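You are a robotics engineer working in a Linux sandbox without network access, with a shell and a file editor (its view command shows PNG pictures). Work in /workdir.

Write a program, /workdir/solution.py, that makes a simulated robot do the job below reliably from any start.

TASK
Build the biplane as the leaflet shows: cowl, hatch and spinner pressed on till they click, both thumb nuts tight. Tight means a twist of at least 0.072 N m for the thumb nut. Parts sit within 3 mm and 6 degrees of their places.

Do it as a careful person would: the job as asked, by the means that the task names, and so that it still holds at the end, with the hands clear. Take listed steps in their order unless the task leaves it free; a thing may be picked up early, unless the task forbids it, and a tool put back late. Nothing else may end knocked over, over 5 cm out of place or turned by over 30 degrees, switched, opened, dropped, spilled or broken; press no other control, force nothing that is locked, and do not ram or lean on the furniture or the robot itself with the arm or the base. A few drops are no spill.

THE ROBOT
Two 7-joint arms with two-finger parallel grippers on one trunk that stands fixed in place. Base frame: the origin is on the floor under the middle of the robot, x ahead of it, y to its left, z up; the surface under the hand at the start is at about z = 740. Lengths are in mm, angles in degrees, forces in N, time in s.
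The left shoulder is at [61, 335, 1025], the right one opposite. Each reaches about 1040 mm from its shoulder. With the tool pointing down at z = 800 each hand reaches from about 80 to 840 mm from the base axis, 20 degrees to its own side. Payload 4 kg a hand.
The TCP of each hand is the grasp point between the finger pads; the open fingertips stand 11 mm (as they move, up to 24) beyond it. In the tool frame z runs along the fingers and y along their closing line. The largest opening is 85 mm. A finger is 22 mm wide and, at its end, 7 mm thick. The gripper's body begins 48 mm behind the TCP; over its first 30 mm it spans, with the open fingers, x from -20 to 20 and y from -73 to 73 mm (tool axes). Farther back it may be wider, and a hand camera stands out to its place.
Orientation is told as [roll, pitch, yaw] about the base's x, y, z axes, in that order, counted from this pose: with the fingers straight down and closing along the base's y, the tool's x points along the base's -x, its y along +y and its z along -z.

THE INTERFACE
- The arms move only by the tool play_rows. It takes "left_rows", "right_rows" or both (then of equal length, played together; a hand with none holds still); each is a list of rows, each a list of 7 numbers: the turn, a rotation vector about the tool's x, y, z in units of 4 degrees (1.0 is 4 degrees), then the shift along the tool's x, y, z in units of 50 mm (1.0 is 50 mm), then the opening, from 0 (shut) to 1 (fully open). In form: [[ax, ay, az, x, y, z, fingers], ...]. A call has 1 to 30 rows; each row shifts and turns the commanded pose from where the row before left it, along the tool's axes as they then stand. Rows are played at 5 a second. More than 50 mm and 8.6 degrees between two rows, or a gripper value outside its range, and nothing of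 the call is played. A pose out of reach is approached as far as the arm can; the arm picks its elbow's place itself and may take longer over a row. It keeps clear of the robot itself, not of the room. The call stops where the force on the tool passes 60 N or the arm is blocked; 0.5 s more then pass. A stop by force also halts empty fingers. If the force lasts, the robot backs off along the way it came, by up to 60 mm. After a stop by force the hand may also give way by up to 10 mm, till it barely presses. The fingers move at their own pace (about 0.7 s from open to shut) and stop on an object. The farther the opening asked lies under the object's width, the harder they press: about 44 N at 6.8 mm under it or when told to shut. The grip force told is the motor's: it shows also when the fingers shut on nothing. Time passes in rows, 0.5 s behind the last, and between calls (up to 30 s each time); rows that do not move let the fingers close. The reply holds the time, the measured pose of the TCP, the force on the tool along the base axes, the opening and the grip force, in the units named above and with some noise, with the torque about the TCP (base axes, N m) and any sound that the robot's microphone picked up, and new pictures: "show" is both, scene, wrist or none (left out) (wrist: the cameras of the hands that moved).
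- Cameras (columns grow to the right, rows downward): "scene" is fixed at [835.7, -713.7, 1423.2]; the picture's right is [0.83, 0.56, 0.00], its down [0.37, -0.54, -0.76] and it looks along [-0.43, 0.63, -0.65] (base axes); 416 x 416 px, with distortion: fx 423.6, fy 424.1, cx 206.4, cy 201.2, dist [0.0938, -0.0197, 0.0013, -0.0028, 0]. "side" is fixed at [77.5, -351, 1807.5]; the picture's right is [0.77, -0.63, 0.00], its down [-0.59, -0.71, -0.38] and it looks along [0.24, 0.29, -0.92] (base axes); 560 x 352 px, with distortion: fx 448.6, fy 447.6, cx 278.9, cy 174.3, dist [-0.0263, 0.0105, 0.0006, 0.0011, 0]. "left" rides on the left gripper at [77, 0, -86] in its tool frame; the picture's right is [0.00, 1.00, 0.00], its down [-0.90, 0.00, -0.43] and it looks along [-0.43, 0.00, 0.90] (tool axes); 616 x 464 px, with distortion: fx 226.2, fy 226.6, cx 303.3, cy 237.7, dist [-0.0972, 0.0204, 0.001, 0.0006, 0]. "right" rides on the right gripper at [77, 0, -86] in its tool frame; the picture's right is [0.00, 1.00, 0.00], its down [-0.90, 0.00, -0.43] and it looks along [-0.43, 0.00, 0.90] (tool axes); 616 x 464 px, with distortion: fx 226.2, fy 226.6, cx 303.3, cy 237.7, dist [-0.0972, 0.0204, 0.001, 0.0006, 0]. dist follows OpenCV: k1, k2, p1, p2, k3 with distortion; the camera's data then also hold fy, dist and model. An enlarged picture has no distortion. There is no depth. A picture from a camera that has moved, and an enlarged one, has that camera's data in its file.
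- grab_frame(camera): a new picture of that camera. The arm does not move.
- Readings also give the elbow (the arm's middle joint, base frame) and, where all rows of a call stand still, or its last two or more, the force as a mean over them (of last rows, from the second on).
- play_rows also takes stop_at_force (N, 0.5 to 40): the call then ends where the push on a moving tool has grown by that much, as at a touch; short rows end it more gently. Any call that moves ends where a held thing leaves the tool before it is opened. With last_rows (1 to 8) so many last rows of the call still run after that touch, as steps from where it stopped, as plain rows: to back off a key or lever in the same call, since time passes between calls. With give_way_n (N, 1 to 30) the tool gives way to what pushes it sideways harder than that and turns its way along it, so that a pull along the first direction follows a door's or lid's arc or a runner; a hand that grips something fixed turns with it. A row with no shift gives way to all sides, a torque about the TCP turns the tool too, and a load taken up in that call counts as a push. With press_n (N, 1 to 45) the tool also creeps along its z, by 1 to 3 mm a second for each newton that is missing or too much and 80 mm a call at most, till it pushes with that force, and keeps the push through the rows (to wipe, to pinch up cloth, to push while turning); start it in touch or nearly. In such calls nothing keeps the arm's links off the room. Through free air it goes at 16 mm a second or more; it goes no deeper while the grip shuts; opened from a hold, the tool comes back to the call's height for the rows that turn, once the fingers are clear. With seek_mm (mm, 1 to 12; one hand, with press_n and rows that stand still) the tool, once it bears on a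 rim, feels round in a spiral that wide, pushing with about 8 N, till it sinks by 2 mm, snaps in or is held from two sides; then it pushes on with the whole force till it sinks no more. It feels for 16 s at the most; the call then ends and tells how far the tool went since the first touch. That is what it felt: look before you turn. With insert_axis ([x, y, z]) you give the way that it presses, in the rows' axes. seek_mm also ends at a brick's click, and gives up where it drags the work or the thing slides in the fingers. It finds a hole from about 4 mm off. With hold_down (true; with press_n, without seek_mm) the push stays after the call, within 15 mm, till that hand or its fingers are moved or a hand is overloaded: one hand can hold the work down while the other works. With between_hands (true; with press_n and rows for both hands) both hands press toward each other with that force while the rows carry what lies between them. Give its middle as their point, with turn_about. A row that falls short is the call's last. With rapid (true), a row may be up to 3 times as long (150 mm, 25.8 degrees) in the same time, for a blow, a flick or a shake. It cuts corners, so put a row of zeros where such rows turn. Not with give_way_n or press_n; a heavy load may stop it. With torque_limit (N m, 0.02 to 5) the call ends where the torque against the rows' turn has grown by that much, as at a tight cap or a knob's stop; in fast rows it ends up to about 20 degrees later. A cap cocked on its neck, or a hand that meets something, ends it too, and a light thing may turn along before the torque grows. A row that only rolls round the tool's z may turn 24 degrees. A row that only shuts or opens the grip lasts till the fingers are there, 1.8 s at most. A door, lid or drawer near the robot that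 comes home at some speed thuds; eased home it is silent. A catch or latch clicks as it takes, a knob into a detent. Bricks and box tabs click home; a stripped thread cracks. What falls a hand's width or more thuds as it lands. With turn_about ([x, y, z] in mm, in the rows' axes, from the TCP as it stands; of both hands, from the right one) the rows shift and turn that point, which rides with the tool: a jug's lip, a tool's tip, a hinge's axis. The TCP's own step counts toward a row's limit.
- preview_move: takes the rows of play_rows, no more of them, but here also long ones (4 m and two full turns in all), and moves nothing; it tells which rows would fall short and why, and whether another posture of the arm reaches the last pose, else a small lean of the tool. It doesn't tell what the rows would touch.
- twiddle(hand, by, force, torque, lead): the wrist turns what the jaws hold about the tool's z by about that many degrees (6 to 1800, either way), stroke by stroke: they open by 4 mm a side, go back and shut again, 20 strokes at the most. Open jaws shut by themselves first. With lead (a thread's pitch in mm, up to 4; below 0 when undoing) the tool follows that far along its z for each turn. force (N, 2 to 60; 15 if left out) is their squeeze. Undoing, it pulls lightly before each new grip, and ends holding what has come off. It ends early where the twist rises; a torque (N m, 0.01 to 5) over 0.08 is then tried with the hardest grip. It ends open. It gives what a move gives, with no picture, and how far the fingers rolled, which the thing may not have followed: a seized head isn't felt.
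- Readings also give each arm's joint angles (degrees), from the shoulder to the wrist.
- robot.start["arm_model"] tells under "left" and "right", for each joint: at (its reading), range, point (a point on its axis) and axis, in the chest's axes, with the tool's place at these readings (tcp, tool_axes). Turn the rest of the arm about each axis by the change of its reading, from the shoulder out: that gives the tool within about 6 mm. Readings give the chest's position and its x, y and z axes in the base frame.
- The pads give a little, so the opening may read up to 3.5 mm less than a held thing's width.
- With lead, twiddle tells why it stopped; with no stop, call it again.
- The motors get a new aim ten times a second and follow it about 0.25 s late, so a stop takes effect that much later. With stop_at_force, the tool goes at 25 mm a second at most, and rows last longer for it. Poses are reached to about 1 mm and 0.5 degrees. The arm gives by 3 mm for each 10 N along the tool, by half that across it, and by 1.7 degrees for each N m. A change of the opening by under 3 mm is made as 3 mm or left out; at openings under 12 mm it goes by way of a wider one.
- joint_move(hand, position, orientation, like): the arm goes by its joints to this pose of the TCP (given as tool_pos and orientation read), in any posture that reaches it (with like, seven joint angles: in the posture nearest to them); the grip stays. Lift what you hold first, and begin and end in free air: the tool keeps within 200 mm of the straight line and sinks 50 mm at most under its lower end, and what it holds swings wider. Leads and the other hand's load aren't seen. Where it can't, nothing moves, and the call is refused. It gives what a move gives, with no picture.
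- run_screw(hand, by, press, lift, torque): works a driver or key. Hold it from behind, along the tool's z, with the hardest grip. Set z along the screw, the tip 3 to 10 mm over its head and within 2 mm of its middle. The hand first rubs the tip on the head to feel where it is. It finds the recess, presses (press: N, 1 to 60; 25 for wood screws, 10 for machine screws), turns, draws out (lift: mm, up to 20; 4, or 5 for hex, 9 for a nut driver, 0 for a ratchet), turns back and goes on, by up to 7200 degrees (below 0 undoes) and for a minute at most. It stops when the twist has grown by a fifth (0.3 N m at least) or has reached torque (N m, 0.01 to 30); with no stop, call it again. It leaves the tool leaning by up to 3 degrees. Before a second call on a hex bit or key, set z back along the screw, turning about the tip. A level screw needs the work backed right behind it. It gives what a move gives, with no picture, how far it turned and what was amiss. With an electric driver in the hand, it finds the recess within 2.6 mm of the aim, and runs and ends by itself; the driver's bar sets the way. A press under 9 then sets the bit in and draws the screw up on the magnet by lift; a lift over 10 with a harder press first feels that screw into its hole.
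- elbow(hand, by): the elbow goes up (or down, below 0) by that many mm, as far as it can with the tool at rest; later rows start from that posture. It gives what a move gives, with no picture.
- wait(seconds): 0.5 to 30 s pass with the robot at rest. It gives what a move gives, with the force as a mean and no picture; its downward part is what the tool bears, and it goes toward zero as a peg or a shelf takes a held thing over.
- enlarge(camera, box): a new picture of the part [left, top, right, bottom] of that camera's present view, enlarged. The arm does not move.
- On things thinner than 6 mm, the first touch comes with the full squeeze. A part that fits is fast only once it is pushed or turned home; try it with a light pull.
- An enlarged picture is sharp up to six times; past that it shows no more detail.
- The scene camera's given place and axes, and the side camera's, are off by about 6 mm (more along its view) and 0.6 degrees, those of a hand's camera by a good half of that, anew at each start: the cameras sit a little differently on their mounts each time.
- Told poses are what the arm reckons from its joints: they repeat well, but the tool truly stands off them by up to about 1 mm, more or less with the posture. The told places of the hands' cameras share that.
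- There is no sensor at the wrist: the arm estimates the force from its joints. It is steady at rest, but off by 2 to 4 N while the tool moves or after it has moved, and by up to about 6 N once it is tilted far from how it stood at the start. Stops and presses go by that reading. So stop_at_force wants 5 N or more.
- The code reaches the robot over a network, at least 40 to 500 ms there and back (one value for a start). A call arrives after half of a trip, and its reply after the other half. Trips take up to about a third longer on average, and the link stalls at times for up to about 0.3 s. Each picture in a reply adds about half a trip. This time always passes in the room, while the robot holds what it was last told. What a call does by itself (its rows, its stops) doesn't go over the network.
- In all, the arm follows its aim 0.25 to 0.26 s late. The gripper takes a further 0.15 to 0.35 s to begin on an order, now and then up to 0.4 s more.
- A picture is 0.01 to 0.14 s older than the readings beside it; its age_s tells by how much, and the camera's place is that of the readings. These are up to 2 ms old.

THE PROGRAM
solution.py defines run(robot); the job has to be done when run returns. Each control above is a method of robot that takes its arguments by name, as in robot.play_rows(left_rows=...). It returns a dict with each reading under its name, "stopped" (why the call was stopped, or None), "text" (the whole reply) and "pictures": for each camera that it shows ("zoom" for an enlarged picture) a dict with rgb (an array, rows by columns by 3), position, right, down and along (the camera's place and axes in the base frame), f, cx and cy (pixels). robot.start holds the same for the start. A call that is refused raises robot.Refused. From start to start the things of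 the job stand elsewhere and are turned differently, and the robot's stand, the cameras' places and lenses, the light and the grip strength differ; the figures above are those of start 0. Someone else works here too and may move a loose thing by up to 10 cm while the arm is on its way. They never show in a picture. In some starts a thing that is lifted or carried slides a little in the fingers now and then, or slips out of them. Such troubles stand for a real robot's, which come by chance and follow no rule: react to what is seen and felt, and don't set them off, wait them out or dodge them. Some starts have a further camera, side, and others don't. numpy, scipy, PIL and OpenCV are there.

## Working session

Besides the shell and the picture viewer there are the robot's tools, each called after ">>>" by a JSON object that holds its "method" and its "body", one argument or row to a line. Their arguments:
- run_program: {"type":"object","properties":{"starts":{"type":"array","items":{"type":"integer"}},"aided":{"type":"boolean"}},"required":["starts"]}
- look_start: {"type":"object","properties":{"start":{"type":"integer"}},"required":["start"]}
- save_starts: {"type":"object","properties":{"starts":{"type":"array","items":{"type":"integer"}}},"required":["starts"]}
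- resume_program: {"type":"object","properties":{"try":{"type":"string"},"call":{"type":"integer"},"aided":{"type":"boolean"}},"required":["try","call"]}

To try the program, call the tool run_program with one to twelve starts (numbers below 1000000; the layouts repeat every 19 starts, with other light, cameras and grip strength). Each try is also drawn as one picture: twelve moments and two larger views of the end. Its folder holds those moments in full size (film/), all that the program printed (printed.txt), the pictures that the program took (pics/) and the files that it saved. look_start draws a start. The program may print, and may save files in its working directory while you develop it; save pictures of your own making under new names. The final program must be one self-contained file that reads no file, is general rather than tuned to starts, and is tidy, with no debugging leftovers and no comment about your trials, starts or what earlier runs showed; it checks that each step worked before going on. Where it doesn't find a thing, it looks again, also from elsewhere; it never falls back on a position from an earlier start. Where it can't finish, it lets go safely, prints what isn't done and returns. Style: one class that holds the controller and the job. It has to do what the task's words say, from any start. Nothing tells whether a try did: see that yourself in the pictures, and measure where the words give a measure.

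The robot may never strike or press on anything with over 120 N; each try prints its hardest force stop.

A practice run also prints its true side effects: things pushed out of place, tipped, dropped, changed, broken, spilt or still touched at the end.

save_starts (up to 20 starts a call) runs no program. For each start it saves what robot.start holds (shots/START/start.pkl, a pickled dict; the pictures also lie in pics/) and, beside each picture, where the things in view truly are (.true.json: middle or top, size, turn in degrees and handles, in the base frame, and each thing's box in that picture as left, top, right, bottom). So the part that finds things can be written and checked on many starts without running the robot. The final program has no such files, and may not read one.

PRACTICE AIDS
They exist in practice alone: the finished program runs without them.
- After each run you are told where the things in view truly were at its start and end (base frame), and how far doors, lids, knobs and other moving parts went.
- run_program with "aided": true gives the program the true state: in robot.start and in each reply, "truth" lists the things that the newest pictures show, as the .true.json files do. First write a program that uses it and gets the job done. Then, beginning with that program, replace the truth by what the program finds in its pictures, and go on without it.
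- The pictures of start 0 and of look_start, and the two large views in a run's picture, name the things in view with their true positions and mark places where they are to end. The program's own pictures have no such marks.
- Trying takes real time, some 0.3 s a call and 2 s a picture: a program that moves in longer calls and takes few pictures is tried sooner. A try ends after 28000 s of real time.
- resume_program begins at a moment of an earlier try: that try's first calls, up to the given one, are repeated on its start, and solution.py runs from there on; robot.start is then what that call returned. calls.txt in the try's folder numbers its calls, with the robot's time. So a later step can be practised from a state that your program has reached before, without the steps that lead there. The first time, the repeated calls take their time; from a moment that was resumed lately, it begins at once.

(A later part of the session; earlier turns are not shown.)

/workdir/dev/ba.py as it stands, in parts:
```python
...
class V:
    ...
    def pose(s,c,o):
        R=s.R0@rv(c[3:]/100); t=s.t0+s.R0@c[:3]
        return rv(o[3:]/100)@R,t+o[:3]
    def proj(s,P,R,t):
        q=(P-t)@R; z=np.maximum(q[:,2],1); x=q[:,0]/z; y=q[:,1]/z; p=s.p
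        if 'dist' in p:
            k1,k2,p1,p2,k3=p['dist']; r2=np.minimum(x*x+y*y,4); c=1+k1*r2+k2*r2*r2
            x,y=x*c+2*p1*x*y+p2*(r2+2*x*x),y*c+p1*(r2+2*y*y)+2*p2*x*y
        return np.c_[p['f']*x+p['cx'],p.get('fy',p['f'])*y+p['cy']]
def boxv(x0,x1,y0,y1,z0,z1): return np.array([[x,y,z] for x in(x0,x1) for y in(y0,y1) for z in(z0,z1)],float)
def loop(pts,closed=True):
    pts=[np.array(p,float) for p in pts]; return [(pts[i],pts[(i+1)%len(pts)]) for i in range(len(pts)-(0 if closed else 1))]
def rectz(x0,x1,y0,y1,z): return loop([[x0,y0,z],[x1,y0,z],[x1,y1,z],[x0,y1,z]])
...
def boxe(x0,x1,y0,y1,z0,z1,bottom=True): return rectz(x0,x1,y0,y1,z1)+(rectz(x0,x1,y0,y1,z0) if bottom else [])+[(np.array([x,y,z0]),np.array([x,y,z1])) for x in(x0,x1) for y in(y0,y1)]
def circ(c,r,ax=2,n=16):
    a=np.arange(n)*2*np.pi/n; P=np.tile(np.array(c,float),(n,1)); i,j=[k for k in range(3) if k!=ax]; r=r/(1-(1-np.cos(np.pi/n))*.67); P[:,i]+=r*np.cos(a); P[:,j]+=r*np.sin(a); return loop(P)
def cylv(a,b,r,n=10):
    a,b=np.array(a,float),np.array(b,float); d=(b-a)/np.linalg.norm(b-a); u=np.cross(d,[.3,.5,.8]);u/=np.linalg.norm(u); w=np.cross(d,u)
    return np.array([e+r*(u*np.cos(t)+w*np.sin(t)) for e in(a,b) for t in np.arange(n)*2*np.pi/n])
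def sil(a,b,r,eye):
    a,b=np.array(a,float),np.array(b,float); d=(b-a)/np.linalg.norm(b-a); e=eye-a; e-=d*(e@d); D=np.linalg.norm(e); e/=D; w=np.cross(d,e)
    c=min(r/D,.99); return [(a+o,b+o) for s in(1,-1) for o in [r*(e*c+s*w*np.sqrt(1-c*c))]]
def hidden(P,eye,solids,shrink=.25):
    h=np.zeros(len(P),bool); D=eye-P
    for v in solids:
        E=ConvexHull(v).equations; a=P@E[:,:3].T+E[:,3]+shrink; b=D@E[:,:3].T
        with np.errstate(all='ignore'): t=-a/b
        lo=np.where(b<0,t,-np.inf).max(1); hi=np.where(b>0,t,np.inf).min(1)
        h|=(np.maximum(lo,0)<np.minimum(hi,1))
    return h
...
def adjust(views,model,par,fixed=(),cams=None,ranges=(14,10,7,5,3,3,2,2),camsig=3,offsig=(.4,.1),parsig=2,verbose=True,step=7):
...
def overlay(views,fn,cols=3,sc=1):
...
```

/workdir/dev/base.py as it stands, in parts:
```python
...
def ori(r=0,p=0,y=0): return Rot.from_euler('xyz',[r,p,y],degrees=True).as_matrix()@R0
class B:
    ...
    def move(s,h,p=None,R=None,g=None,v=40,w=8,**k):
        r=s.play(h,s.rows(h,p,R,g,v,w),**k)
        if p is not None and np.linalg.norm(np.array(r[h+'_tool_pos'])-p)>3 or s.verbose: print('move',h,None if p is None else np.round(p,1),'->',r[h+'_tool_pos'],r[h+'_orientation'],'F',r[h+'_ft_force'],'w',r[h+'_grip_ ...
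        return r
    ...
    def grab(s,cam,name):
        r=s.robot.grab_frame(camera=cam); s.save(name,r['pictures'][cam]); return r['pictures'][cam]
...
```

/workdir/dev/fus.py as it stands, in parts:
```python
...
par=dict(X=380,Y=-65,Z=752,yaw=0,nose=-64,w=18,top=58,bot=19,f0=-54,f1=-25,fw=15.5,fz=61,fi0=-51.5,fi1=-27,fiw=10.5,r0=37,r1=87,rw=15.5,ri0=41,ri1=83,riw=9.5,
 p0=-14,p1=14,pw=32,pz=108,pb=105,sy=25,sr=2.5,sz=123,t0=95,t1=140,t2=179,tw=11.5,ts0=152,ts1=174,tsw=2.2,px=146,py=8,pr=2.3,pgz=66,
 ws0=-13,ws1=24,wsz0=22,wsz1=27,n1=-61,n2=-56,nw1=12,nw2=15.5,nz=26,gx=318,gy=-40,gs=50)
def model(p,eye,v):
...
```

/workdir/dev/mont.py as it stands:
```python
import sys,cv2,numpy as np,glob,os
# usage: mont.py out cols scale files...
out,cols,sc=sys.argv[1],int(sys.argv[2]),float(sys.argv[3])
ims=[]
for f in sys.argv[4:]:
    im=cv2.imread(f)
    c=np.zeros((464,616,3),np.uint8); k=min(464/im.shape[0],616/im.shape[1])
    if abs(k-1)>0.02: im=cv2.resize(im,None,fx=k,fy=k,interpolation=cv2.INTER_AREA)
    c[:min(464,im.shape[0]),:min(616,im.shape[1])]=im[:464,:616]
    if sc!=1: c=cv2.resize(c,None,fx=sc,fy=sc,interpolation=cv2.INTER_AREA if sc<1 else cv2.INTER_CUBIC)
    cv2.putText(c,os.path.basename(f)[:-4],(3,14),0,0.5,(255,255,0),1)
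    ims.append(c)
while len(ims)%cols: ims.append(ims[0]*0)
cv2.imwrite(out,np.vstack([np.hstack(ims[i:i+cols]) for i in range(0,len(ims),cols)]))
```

View /workdir/tmp/m.png

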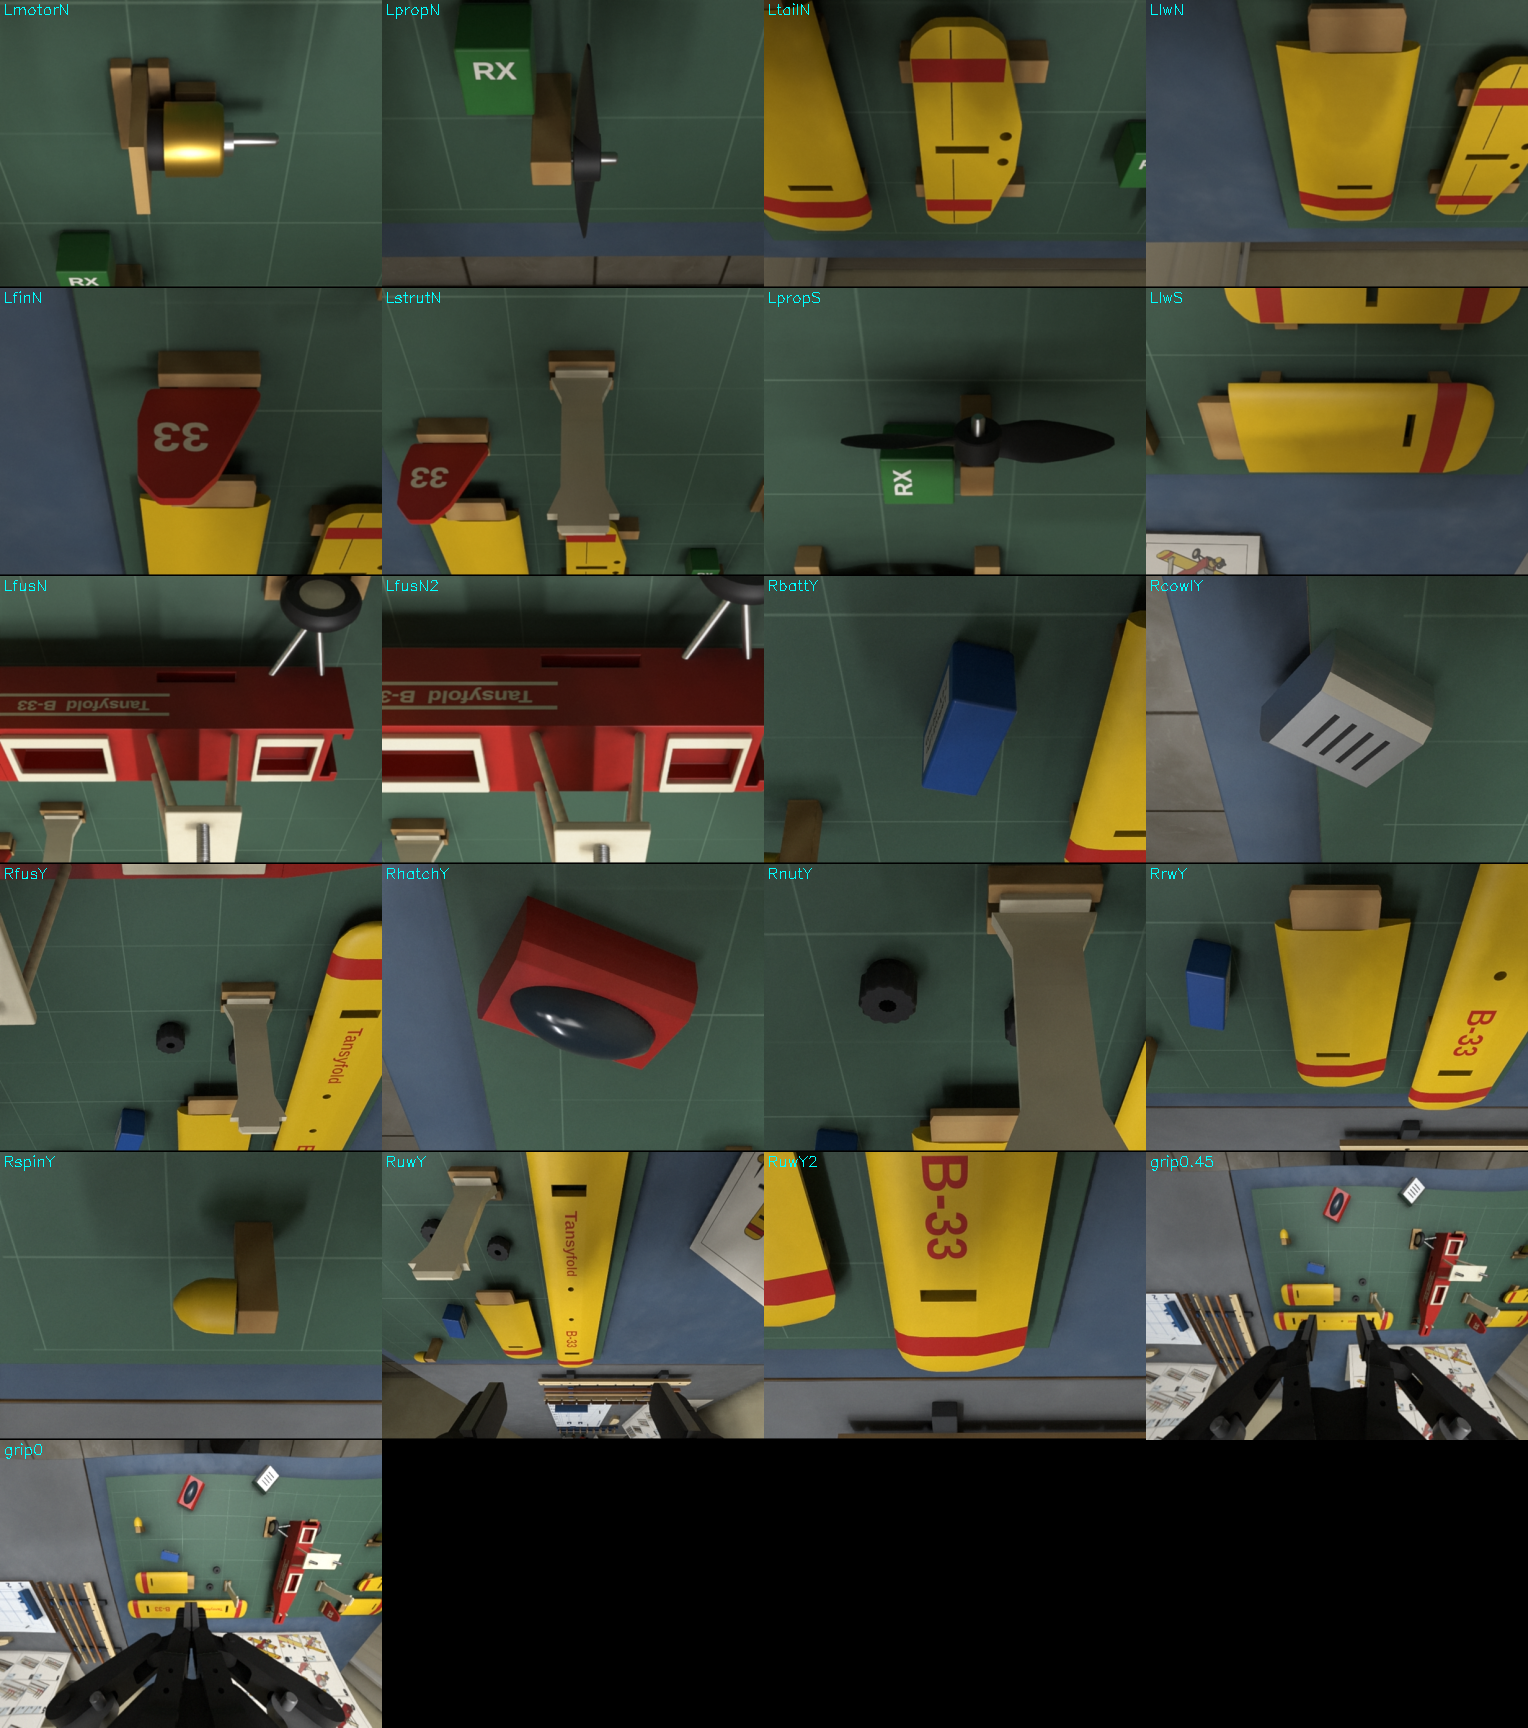

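```bash
cd /workdir && cat >> dev/ba.py <<'E'
def coarse(views,model,par,keys,sigs,cams,camsig=None,Rg=40,seed=0):
    """global search over a few parameters (and camera 0..n mounts)"""
    rng=np.random.default_rng(seed); cams=np.array(cams,float); K=len(keys)
    x=np.r_[[par[k] for k in keys],cams.ravel()]; sig=np.r_[sigs,np.tile(camsig if camsig is not None else np.zeros(6),len(cams))]
    def P(x): q=dict(par); q.update(zip(keys,x[:K])); return type('P',(),q)
    Js=[];Gs=[]
    for v in views:
        def pts(x,idx=None,fr=None):
            R,t=v.pose(x[K+6*v.cam:][:6],np.zeros(6)); segs,_,solids=model(P(x),t,v); S=np.array(segs,float)
            if idx is None:
                ln=np.linalg.norm(v.proj(S[:,0],R,t)-v.proj(S[:,1],R,t),axis=1); n=np.clip((ln/10).astype(int),1,50)
                idx=np.repeat(np.arange(len(S)),n); fr=np.concatenate([(np.arange(k)+.8)/(k+.6) for k in n])[:,None]
                Q=S[idx,0]*(1-fr)+S[idx,1]*fr; uv=v.proj(Q,R,t)
                ok=(uv[:,0]>5)&(uv[:,1]>5)&(uv[:,0]<610)&(uv[:,1]<456)&~hidden(Q,t,solids); return idx[ok],fr[ok]
            return v.proj(S[idx,0]*(1-fr)+S[idx,1]*fr,R,t)
        idx,fr=pts(x)
        if not len(idx): continue
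        uv=pts(x,idx,fr); tg=pts(x,idx,fr+1e-3)-uv; tg/=np.linalg.norm(tg,axis=1)[:,None]+1e-12; nr=np.c_[tg[:,1],-tg[:,0]]
        Js.append(np.array([((pts(x+.01*e,idx,fr)-uv)*nr).sum(1)/.01 for e in np.eye(len(x))]).T)
        st=np.arange(-Rg,Rg+1.); m=(uv[:,None]+nr[:,None]*st[None,:,None]).astype(np.float32)
        pr=cv2.remap(v.img,m[...,0],m[...,1],cv2.INTER_LINEAR,borderMode=cv2.BORDER_REPLICATE)
        Gs.append(np.minimum(np.linalg.norm(np.gradient(pr,axis=1),axis=2),15))
    J=np.vstack(Js);G=np.vstack(Gs); from scipy.ndimage import gaussian_filter1d as gf
    pop=rng.normal(size=(6000,len(x)))*sig
    for bl,j in((3,.35),(2.5,.25),(2,.15),(1.5,.1),(1,.06),(1,.03),(.7,.02)):
        Gb=gf(G,bl,axis=1); i=np.clip(np.rint(pop@J.T).astype(int)+Rg,0,2*Rg); sc=Gb[np.arange(len(G)),i].mean(1)
        top=pop[np.argsort(-sc)[:40]]; pop=np.vstack([top,np.repeat(top,60,0)+rng.normal(size=(2400,len(x)))*sig*j])
    x=x+top[0]; q=dict(par); q.update(zip(keys,x[:K])); return q,x[K:].reshape(-1,6)
E
cat > tmp/t.py <<'E'
import sys; sys.path.insert(0,'dev')
from fus import *
d='runs/007_start6/'
q,c=pickle.load(open('tmp/fus2.pkl','rb'))
q.update(X=479.5,Y=35,gx=408.5,gy=35,ri0=42.5,ri1=83.5,ws0=-17,ws1=20,nz=26)
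fx=[k for k in q if k not in 'X Y yaw gx gy'.split()]
out={}
for h,names in (('L','fusT fusN fusN2'),('R','fusT')):
    views=[V(d+h+n) for n in names.split()]
    q1,c=coarse(views,model,q,[],[],[np.zeros(6)],[3,3,4,.5,.5,.5]); print(c.round(2))
    q1,c=adjust(views,model,q,fixed=fx+['X','Y','gx','gy'],cams=c,ranges=(5,4,3,3),camsig=4)
    import glob
    more=[V(f[:-4]) for f in sorted(glob.glob(d+h+'*.pkl')) if 'fus' not in f]
    q1,c=adjust(views+more,model,q,fixed=fx+['X','Y','gx','gy'],cams=c,ranges=(8,6,5,4,3,3),camsig=4,verbose=False)
    q1,c=adjust(views+more,model,q1,fixed=[k for k in fx if k not in('ri0','ri1','ws0','ws1','wsz0','wsz1')],cams=c,ranges=(4,3,3,2),camsig=4)
    print(np.round(np.std([v.off for v in views+more],axis=0),2))
    out[h]=(q1,c,{v.name:v.off for v in views+more})
pickle.dump(out,open('tmp/cal6.pkl','wb'))
E
time python3 tmp/t.py
```

```text
[[-4.8   4.27  5.16  1.44 -0.04  0.21]]
yaw=0.01
cams [-4.22  2.91  4.05  0.81 -0.29  0.25] med [0.35 0.36 0.31]
X=479.18 Y=35.87 yaw=0.03 ri0=42.56 ri1=83.11 ws0=-16.96? ws1=20.03 wsz0=25.54 wsz1=32.41 gx=408.02 gy=35.63
cams [-3.61  2.46  4.05  0.47 -0.44  0.24] med [ 0.32  0.16  0.18  0.04 -1.    0.08  0.63 -1.    0.49  0.42  0.07 -1.
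  0.06  0.05  0.07  0.39  0.02  0.29  0.04]
[0.09 0.16 0.06 0.03 0.01 0.01]
[[-2.59  2.09 -4.23  0.57 -0.4   0.04]]
yaw=0.01
cams [-2.95  1.35 -5.39  0.02 -0.3   0.2 ] med [0.28]
X=479.39 Y=35.81 yaw=0.02 ri0=43.49 ri1=83.50? ws0=-17.00? ws1=20.00? wsz0=25.33? wsz1=32.35? gx=408.26 gy=35.44
cams [-1.52  0.99 -5.27 -0.   -0.63  0.07] med [0.18 0.07 0.1  0.07 0.15 0.09 0.34 0.06 0.07 0.08 0.11 0.07 0.14 0.08
 0.08 0.13]
[0.16 0.09 0.09 0.02 0.02 0.02]
real	0m5.522s
user	0m5.270s
sys	0m0.382s
```

```bash
cd /workdir && cat > dev/parts.py <<'E'
import sys; sys.path.insert(0,'dev')
from ba import *
cal=pickle.load(open('tmp/cal6.pkl','rb')); d='runs/007_start6/'
def wrap(fn,h):
    q=cal[h][0]; O=np.array([q['X'],q['Y'],752.]); gx,gy=q['gx'],q['gy']
    def model(p,eye,v):
        R=Rot.from_euler('xyz',[p.rx,p.ry,p.rz],degrees=True).as_matrix(); T=O+[p.X,p.Y,p.Z]
        S,So=fn(p,R.T@(eye-T))
        G=[([gx+50*i,-360,752],[gx+50*i,430,752]) for i in range(-1,6)]+[([360,gy+50*i,752],[660,gy+50*i,752]) for i in range(-8,9)]
        return [(R@a+T,R@b+T) for a,b in S],G,[o@R.T+T for o in So]
    return model
def fit(h,names,fn,par,fixed=(),search=(1,1,1,0),rs=(8,6,5,4,3,3,2,2)):
    par=dict(dict(rx=0,ry=0,rz=0),**par); views=[V(d+h+n) for n in names]; m=wrap(fn,h); c=cal[h][1]
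    for v in views:
        R,t=v.pose(c[0],cal[h][2][v.name]); v.R0,v.t0=R,t
    c=np.zeros((1,6))
    par,_=coarse(views,m,par,['X','Y','Z','rz'],search,c)
    print(names[0]); par,_=adjust(views,m,par,fixed=fixed,cams=c,ranges=rs,camsig=.01,offsig=(.15,.02),parsig=1.5)
    return views
def prism_y(pts,y0,y1): return np.array([[x,y,z] for x,z in pts for y in(y0,y1)],float)
def motor(p,e):
    S=boxe(-p.t,0,-p.w,p.w,-p.b,p.h,False)
    for x0,x1,r in((p.k,-p.t,p.rk),(p.g+1.5,p.k,p.rg),(p.c,p.g,p.rc),(p.s+1.5,p.c,p.rs)): S+=sil([x0,0,0],[x1,0,0],r,e)
    S+=circ([p.k,0,0],p.rg,0)+circ([p.c,0,0],p.rc,0)+circ([p.g,0,0],p.rg-1,0)+[(np.array([p.s,-.5,0]),np.array([p.s,.5,0]))]
    return S,[boxv(-p.t,0,-p.w,p.w,-p.b,p.h),cylv([p.g+1,0,0],[p.k,0,0],p.rg,16),cylv([p.c,0,0],[p.g,0,0],p.rc),cylv([-4,0,0],[p.k,0,0],p.rk),boxv(-11,7,-17,17,-17,-10)]
def prop(p,e):
    S=sil([-p.t,0,0],[0,0,0],p.r,e)+circ([-p.t,0,0],p.r,0)+circ([0,0,0],p.r,0)+sil([p.s+1,0,0],[-p.t,0,0],p.rs,e)+boxe(p.a,p.b,-p.w,p.w,-30,p.h,False)
    return S,[cylv([-p.t,0,0],[0,0,0],p.r,16),boxv(p.a,p.b,-p.w,p.w,-30,p.h),boxv(-7,-1,-38,38,-3,3)]
def spin(p,e):
    S=sil([-p.c,0,0],[0,0,0],p.r,e)+circ([0,0,0],p.r,0)
    return S,[cylv([-p.c,0,0],[0,0,0],p.r,16)]
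def tail(p,e):
    o=[(p.x0,0),(p.x0,p.y0),(p.x1,p.y1),(p.x2,p.y2),(p.x3,p.y3),(p.x4,p.y4),(p.x5,p.y5),(p.x6,p.y6),(p.x7,p.y7),(p.x7,0)]; S=[]
    for s in(1,-1):
        for z in(0,p.t): S+=loop([[x,s*y,z] for x,y in o],False)
        S+=circ([0,s*p.hy,p.t],p.hr,2,10)+[(np.array([5,s*y,p.t]),np.array([34,s*y,p.t])) for y in(p.r0,p.r1)]
    S+=rectz(p.s0,p.s1,-p.sw,p.sw,p.t)
    return S,[np.array([[x,s*y,z] for x,y in o for s in(1,-1) for z in(0,p.t)])]
def fin(p,e):
    o=[(p.x0,0),(p.x1,p.z1),(p.x2,p.z2),(p.x3,p.z2),(p.x4,p.z4),(p.x5,p.z5),(p.x6,0)]
    S=[s for y in(-p.t,p.t) for s in loop([[x,y,z] for x,z in o])]+[(np.array([x,-p.t,z]),np.array([x,p.t,z])) for x,z in o]
    return S,[prism_y(o,-p.t,p.t)]
def strut(p,e):
    o=[(p.fw,p.fz+.5),(p.w,p.z1),(p.w,p.z2),(p.sw,p.z3),(p.sw,p.z4),(p.tw,p.z4),(p.tw,p.z5)]; S=[]
    for s in(1,-1):
        for y in(-p.t,p.t): S+=loop([[s*x,y,z] for x,z in o],False)
        S+=[(np.array([s*p.sw,-p.t,p.z4]),np.array([s*p.sw,p.t,p.z4]))]
    S+=rectz(-p.cw,p.cw,-p.ct,p.ct,p.z6)+rectz(-p.fx,p.fx,-p.fy,p.fy,p.fz)+rectz(-p.fx,p.fx,-p.fy,p.fy,p.f0)
    return S,[boxv(-p.w,p.w,-p.t,p.t,p.fz,p.z5),boxv(-p.fx,p.fx,-p.fy,p.fy,p.f0,p.fz),prism_y([(s*x,z) for x,z in o[2:5] for s in(1,-1)],-p.t,p.t),boxv(-p.tw,p.tw,-p.t,p.t,p.z4,p.z5)]
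XS=[0,1.5,5,11,20,32,45,58]
def foil(p): return [(p.le+x*(p.te-p.le)/58,getattr(p,f'h{i}')) for i,x in enumerate(XS)]
def lw(sg):
  def f(p,e):
    o=foil(p); S=[]
    for y in(0,p.r0,p.r1): S+=loop([[x,sg*y,z] for x,z in o],False)
    S+=[(np.array([p.te,0,p.h7]),np.array([p.te,sg*112,p.h7])),(np.array([p.le+3,0,0]),np.array([p.te,0,0]))]
    if abs(e[0])<40: S+=[(np.array([p.le,0,p.h0]),np.array([p.le,sg*112,p.h0]))]
    S+=rectz(-p.sl+p.sx,p.sl+p.sx,sg*(p.sy-p.sw),sg*(p.sy+p.sw),p.sz)+loop([[p.t0,0,p.tz],[p.t0,-sg*(p.tl-2),p.tz]],False)+loop([[p.t1,0,p.tz],[p.t1,-sg*(p.tl-2),p.tz]],False)
    S+=[(np.array([p.t0+2,-sg*p.tl,z]),np.array([p.t1-2,-sg*p.tl,z])) for z in(p.tb,)]+[(np.array([-8,sg*p.tip,3]),np.array([8,sg*p.tip,3]))]
    return S,[prism_y(o+[(p.le+2,0),(p.te,0)],0,sg*120),boxv(p.t0,p.t1,0,-sg*(p.tl-2),1,p.tz)]
  return f
def uw(p,e):
    o=foil(p); S=[(np.array([p.te,-140,p.h7]),np.array([p.te,140,p.h7]))]
    if abs(e[0])<40: S+=[(np.array([p.le,-140,p.h0]),np.array([p.le,140,p.h0]))]
    for sg in(1,-1):
        for y in(p.r0,p.r1): S+=loop([[x,sg*y,z] for x,z in o],False)
        S+=rectz(-p.sl+p.sx,p.sl+p.sx,sg*(p.sy-p.sw),sg*(p.sy+p.sw),p.sz)+circ([0,sg*p.hy,8],p.hr,2,10)
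    return S,[prism_y(o+[(p.le+2,0),(p.te,0)],-150,150)]
def cover(p,e):
    o=[(p.w,0),(p.w,p.z1),(p.w2,p.z2),(p.w3,p.z3)]; o=o+[(-y,z) for y,z in o[::-1]]
    S=[s for x in(-p.l,p.l) for s in loop([[x,y,z] for y,z in o])]+[(np.array([-p.l,y,z]),np.array([p.l,y,z])) for y,z in o]
    if hasattr(p,'v0'):
        for i in range(4): S+=rectz(p.v0+i*p.dv-p.vw,p.v0+i*p.dv+p.vw,-p.vl,p.vl,p.z3)
    else:
        a=np.arange(24)*np.pi/12; S+=loop(np.c_[p.ex+p.ea*np.cos(a),p.eb*np.sin(a),a*0+p.z3])
    return S,[np.array([[x,y,z] for x in(-p.l,p.l) for y,z in o])]
def batt(p,e): return boxe(-p.l,p.l,-p.w,p.w,0,p.h),[boxv(-p.l,p.l,-p.w,p.w,0,p.h)]
if __name__=='__main__':
  A=sys.argv[1:]; vs=[]; F=dict(h0=2.5,h1=4.8,h2=6.6,h3=7.7,h4=8,h5=7,h6=5,h7=2)
  if 'motor' in A: vs+=fit('L',['motorT','motorS','motorN'],motor,dict(X=-21.3,Y=235,Z=16,t=4,w=15,b=16,h=16,k=-8,g=-25,c=-28,s=-42,rk=8.5,rg=10.5,rc=5,rs=2),['b'])
  if 'prop' in A: vs+=fit('L',['propT','propS','propN'],prop,dict(X=-16.5,Y=335,Z=30,t=8,r=6.5,s=-13,rs=2,a=.5,b=12,w=5,h=6),['rx','ry'])
  if 'tail' in A: vs+=fit('L',['tailT','tailS','tailN'],tail,dict(X=69.5,Y=305,Z=12,t=5,x0=-6,y0=14,x1=3,y1=48,x2=7,y2=54,x3=12,y3=57,x4=18,y4=58,x5=28,y5=57,x6=33,y6=53,x7=36,y7=47,hy=8,hr=2.6,r0=36,r1=46,s0=6.5,s1=29.5,sw=2.5),['rx','ry'])
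  if 'fin' in A: vs+=fit('L',['finT','finS','finN'],fin,dict(X=162,Y=178,Z=13,rx=-2,t=2,x0=-19,x1=3,z1=43,x2=9,z2=46,x3=19,x4=26,z4=38,x5=26,z5=10,x6=24),['ry','x0'])
  if 'strut' in A: vs+=fit('L',['strutT','strutS','strutN'],strut,dict(X=96.5,Y=135,Z=0,t=2,fw=13,fz=11,f0=8,fx=11.5,fy=6,w=9,z1=20,z2=72,sw=14,z3=83,z4=86,tw=10,z5=91,z6=94,cw=8.5,ct=.8),['Z'])
  if 'lw' in A: vs+=fit('L',['lwT','lwS','lwN'],lw(1),dict(X=158,Y=239,Z=12,le=-23,te=35,r0=101,r1=115,sl=10.5,sx=1,sy=89,sw=2.4,sz=8,t0=-16,t1=20,tl=16,tz=6.5,tb=4,tip=131,**F),['Z','le','rx','ry'])
  if 'rw' in A: vs+=fit('R',['rwT','rwY'],lw(-1),dict(X=78,Y=-238,Z=12,le=-23,te=35,r0=101,r1=115,sl=10.5,sx=1,sy=89,sw=2.4,sz=8,t0=-16,t1=20,tl=16,tz=6.5,tb=4,tip=131,**F),['Z','le','rx','ry'])
  if 'uw' in A: vs+=fit('R',['uwT','uwY','uwY2'],uw,dict(X=158.5,Y=-240,Z=12,le=-24,te=34,r0=135,r1=149,sl=11,sx=0,sy=108,sw=3,sz=8,hy=24,hr=3,**F),['Z','rx','ry'])
  if 'spin' in A: vs+=fit('R',['spinT','spinY'],spin,dict(X=-51.5,Y=-340,Z=30,ry=-4,r=8,c=7),['rx','c'])
  if 'hatch' in A: vs+=fit('R',['hatchT','hatchY'],cover,dict(X=-113.5,Y=-232,Z=0,rz=-26,l=27,w=19,z1=12,w2=17,z2=16,w3=13,z3=18,ex=0,ea=22,eb=10),['Z','rx','ry'],(1,1,0,1))
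  if 'cowl' in A: vs+=fit('R',['cowlT','cowlY'],cover,dict(X=-141.5,Y=-80,Z=0,rz=143,l=18,w=19,z1=12,w2=17,z2=16,w3=13,z3=18,v0=-8,dv=5.4,vw=.8,vl=7.5),['Z','rx','ry'],(1,1,0,1))
  if 'batt' in A: vs+=fit('R',['battT','battY'],batt,dict(X=15.5,Y=-279,Z=0,rz=255,l=20,w=9,h=24),['Z','rx','ry'],(1,1,0,1))
  overlay(vs,'tmp/m.png',3,.75)
E
python3 dev/parts.py motor prop fin strut | grep -v ^cams
```

```text
motorT
rx=0.20 ry=-0.19 rz=-0.06 X=-21.47 Y=234.91 Z=16.00 t=4.16 w=14.92 h=16.40 k=-8.50 g=-25.62 c=-28.67 s=-41.84 rk=8.93 rg=10.92 rc=4.98 rs=1.99
propT
rz=0.12 X=-16.45 Y=335.05 Z=29.83 t=7.60 r=6.74 s=-13.00? rs=1.86 a=0.93 b=12.34 w=4.89 h=5.61
finT
rx=-2.05 rz=-0.12 X=162.35 Y=178.23 Z=12.20 t=2.08 x1=2.16? z1=43.19? x2=8.56? z2=47.47 x3=18.71 x4=25.72 z4=38.63 x5=26.62 z5=10.27? x6=22.95?
strutT
rx=-0.04 ry=-0.05 rz=-0.11 X=97.08 Y=134.94 t=2.10 fw=12.71 fz=10.78 f0=8.08 fx=12.04 fy=5.93 w=9.08 z1=19.99? z2=72.00? sw=14.21 z3=83.05? z4=86.13 tw=10.13 z5=91.00? z6=94.17 cw=8.46 ct=0.75
```

View /workdir/tmp/m.png

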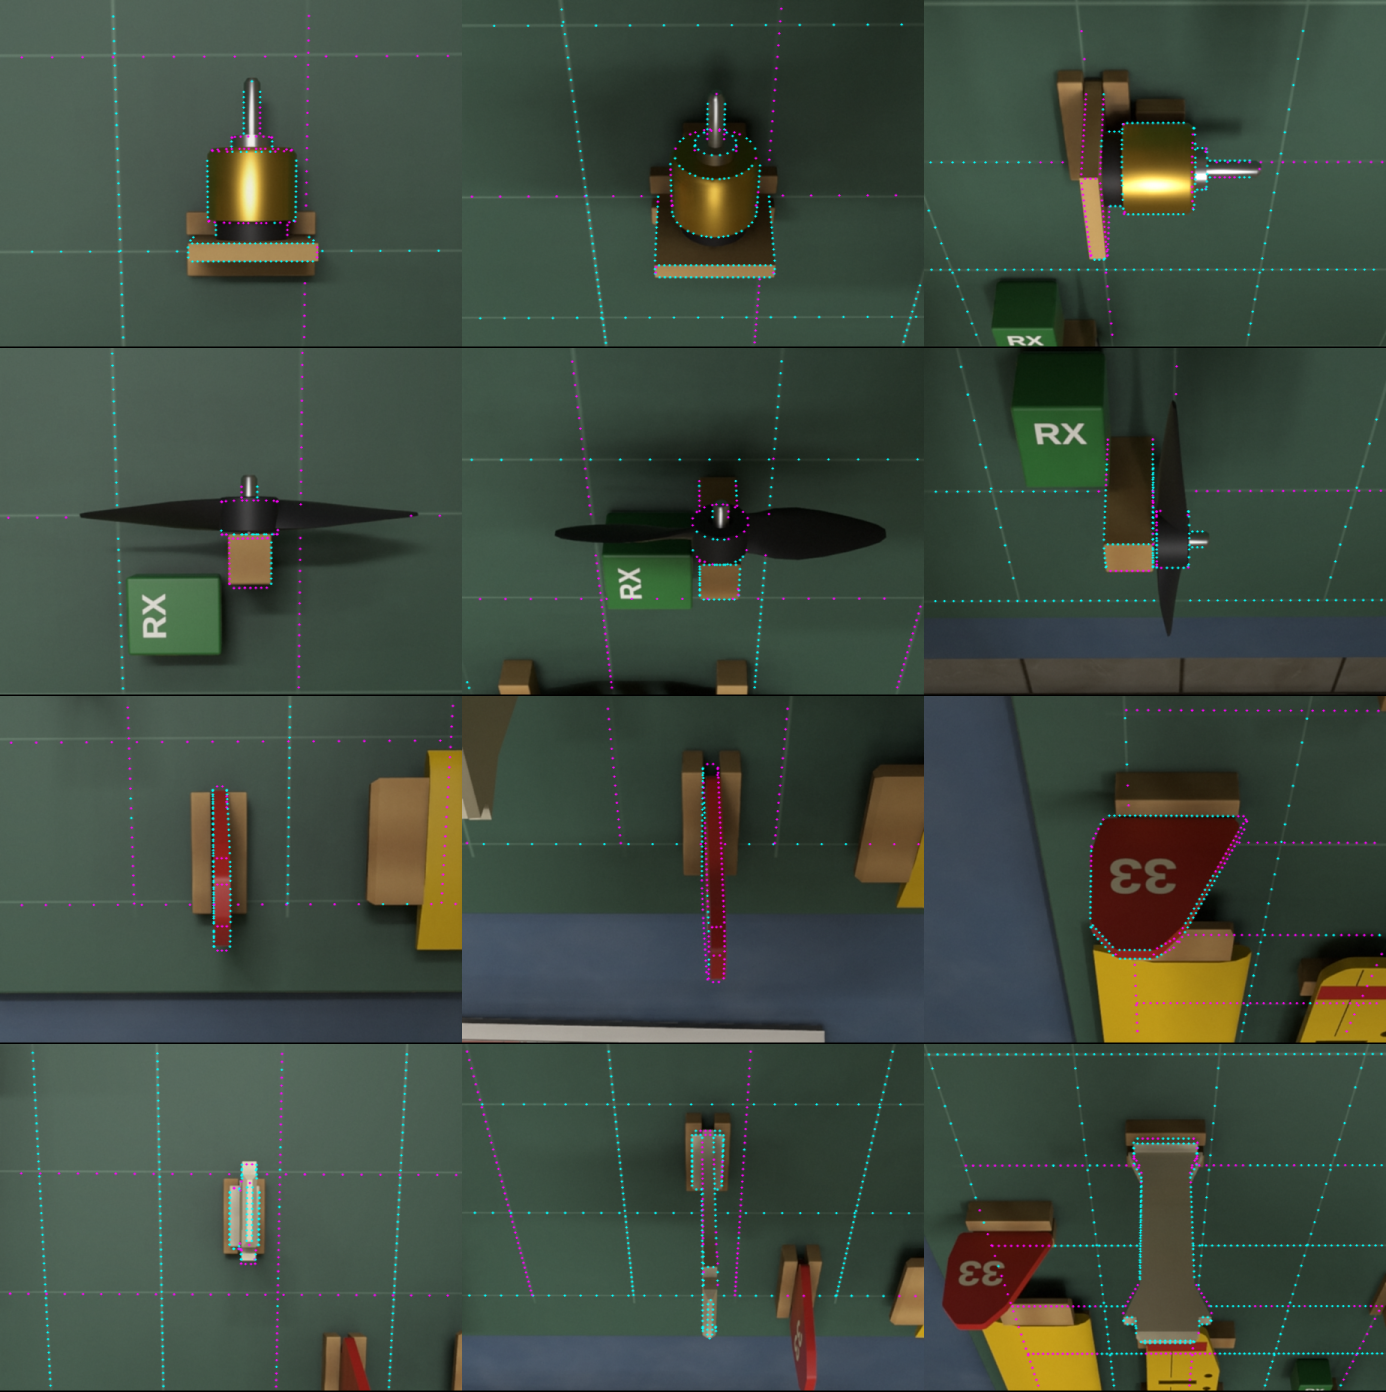

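```bash
cd /workdir && sed -i 's/for a,b in S\],G,\[o@R/for a,b in S],[],[o@R/; s/overlay(vs,.tmp\/m.png.,3,.75)/overlay(vs,"tmp\/m.png",4,.6)/' dev/parts.py && python3 dev/parts.py tail lw rw uw spin hatch cowl batt | grep -v ^cams
```

```text
tailT
rz=-0.02 X=69.66 Y=305.13 Z=12.86 t=5.04 x0=-6.08 y0=13.98 x1=3.25 y1=49.37? x2=5.42 y2=53.15 x3=11.92 y3=57.63 x4=17.82? y4=58.00 x5=27.70 y5=57.73 x6=33.43 y6=52.69? x7=36.04 y7=48.39 hy=7.97 hr=2.45 r0=35.90 r1=45.85 s0=6.63 s1=29.28 sw=2.25
lwT
rz=-0.01 X=157.71 Y=239.49 te=35.12 r0=99.86 r1=113.75 sl=10.12 sx=1.02 sy=88.84 sw=2.03 sz=7.17 t0=-15.51 t1=20.56 tl=16.43 tz=6.75 tb=4.64 tip=131.13 h0=2.50? h1=4.18 h2=6.12 h3=7.21 h4=7.20 h5=7.34 h6=5.13 h7=1.57
rwT
rz=0.00 X=78.08 Y=-239.19 te=35.10 r0=99.82 r1=113.75 sl=10.14 sx=1.00 sy=88.81 sw=2.07 sz=7.10 t0=-15.03 t1=21.04 tl=16.57 tz=6.45? tb=4.78 tip=131.04 h0=2.46? h1=3.97? h2=6.08 h3=7.13 h4=7.11 h5=7.23 h6=5.00 h7=1.45
uwT
rz=-0.02 X=159.01 Y=-240.18 le=-24.24 te=34.28 r0=134.40 r1=148.41 sl=10.88 sx=0.05 sy=107.97 sw=3.28 sz=8.11 hy=24.00 hr=2.52 h0=1.99? h1=4.64 h2=6.65 h3=7.76 h4=7.75 h5=7.90 h6=5.74 h7=2.12
spinT
ry=-3.21 rz=0.25 X=-50.91 Y=-339.98 Z=29.97 r=8.00
hatchT
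rz=-26.50 X=-112.90 Y=-232.11 l=27.04 w=18.95 z1=10.37? w2=17.04 z2=14.66 w3=13.04 z3=18.09 ex=-0.02 ea=23.18 eb=11.03
cowlT
rz=142.98 X=-140.91 Y=-80.31 l=18.08 w=18.87 z1=11.73? w2=16.90 z2=14.41 w3=13.06 z3=18.05 v0=-9.00 dv=6.01 vw=0.80 vl=8.00
battT
rz=255.11 X=16.15 Y=-279.05 l=19.75 w=8.97 h=23.91
```

View /workdir/tmp/m.png

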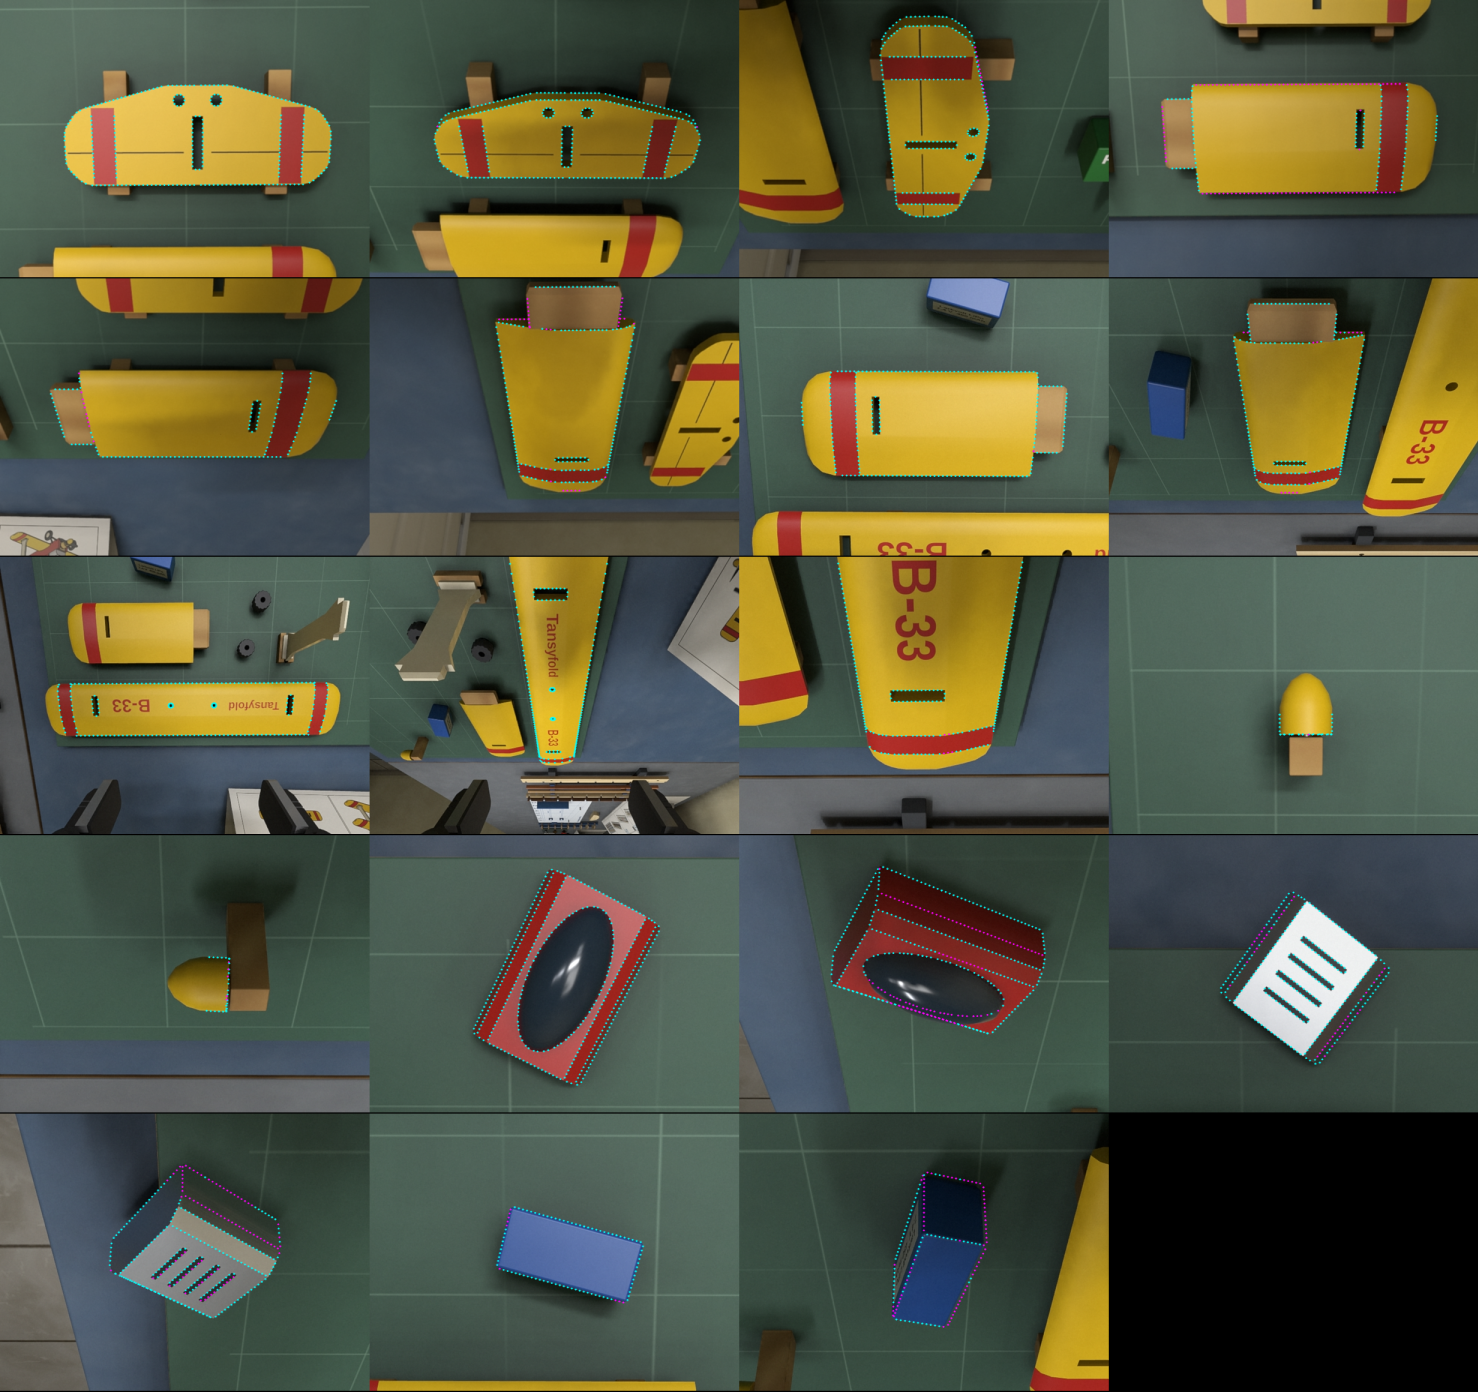

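```bash
cd /workdir
cat > dev/e5.py <<'E'
def run(robot):
    b=B(robot); h='left'
    def st(tag,r): print(tag,r[h+'_tool_pos'],r[h+'_orientation'],r[h+'_ft_force'],r['time'])
    def go(tag,dz=(0,0,0),n=1,**k):
        b.last=robot.play_rows(left_rows=[[0,0,0,-dz[0]/50/n,dz[1]/50/n,-dz[2]/50/n,1]]*n,**k); st(tag,b.last)
    st('m',b.move(h,[450,100,950],ori()))
    for i in range(2): st('w',robot.wait(seconds=.5))
    for i in range(3): go('zero')
    for i in range(4): go('x+.3',(.3,0,0))
    for i in range(4): go('y-.3',(0,-.3,0))
    go('down30',(0,0,-30),6); go('zero'); go('up30',(0,0,30),2); go('zero'); go('down30s',(0,0,-30),6,stop_at_force=6); go('zero',n=3)
    print(robot.preview_move(left_rows=[[0,0,25,0,0,0,1]]))
    print(robot.preview_move(left_rows=[[0,0,0,-12,0,0,1],[0,0,0,1,0,0,1]])['text'])
    b.move(h,[500,200,950],ori(0,0,90))
    R=ori(0,-60,90)
    b.move('right',[500,-300,1050],ori(0,0,0))
    b.move('right',[500,-100,950],ori(0,0,0))
    b.move(h,[500,300,1050],ori(0,0,90)); b.move(h,[500,300,1050],ori(0,0,180)); b.move(h,[500,300,1050],ori(0,0,270))
    b.move(h,[500,110,980],ori(0,-64.4,270))
    for yaw,gs in((0,[1]),(-90,[1,.7,.45,.22,0])):
        b.move('right',[500,-100,950],ori(0,0,yaw))
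        for g in gs:
            b.move('right',g=g); b.last=robot.wait(seconds=1); b.grab(h,f'side{yaw}_{g}')
E
cat dev/base.py dev/e5.py > solution.py
```

```text
(no output)
```

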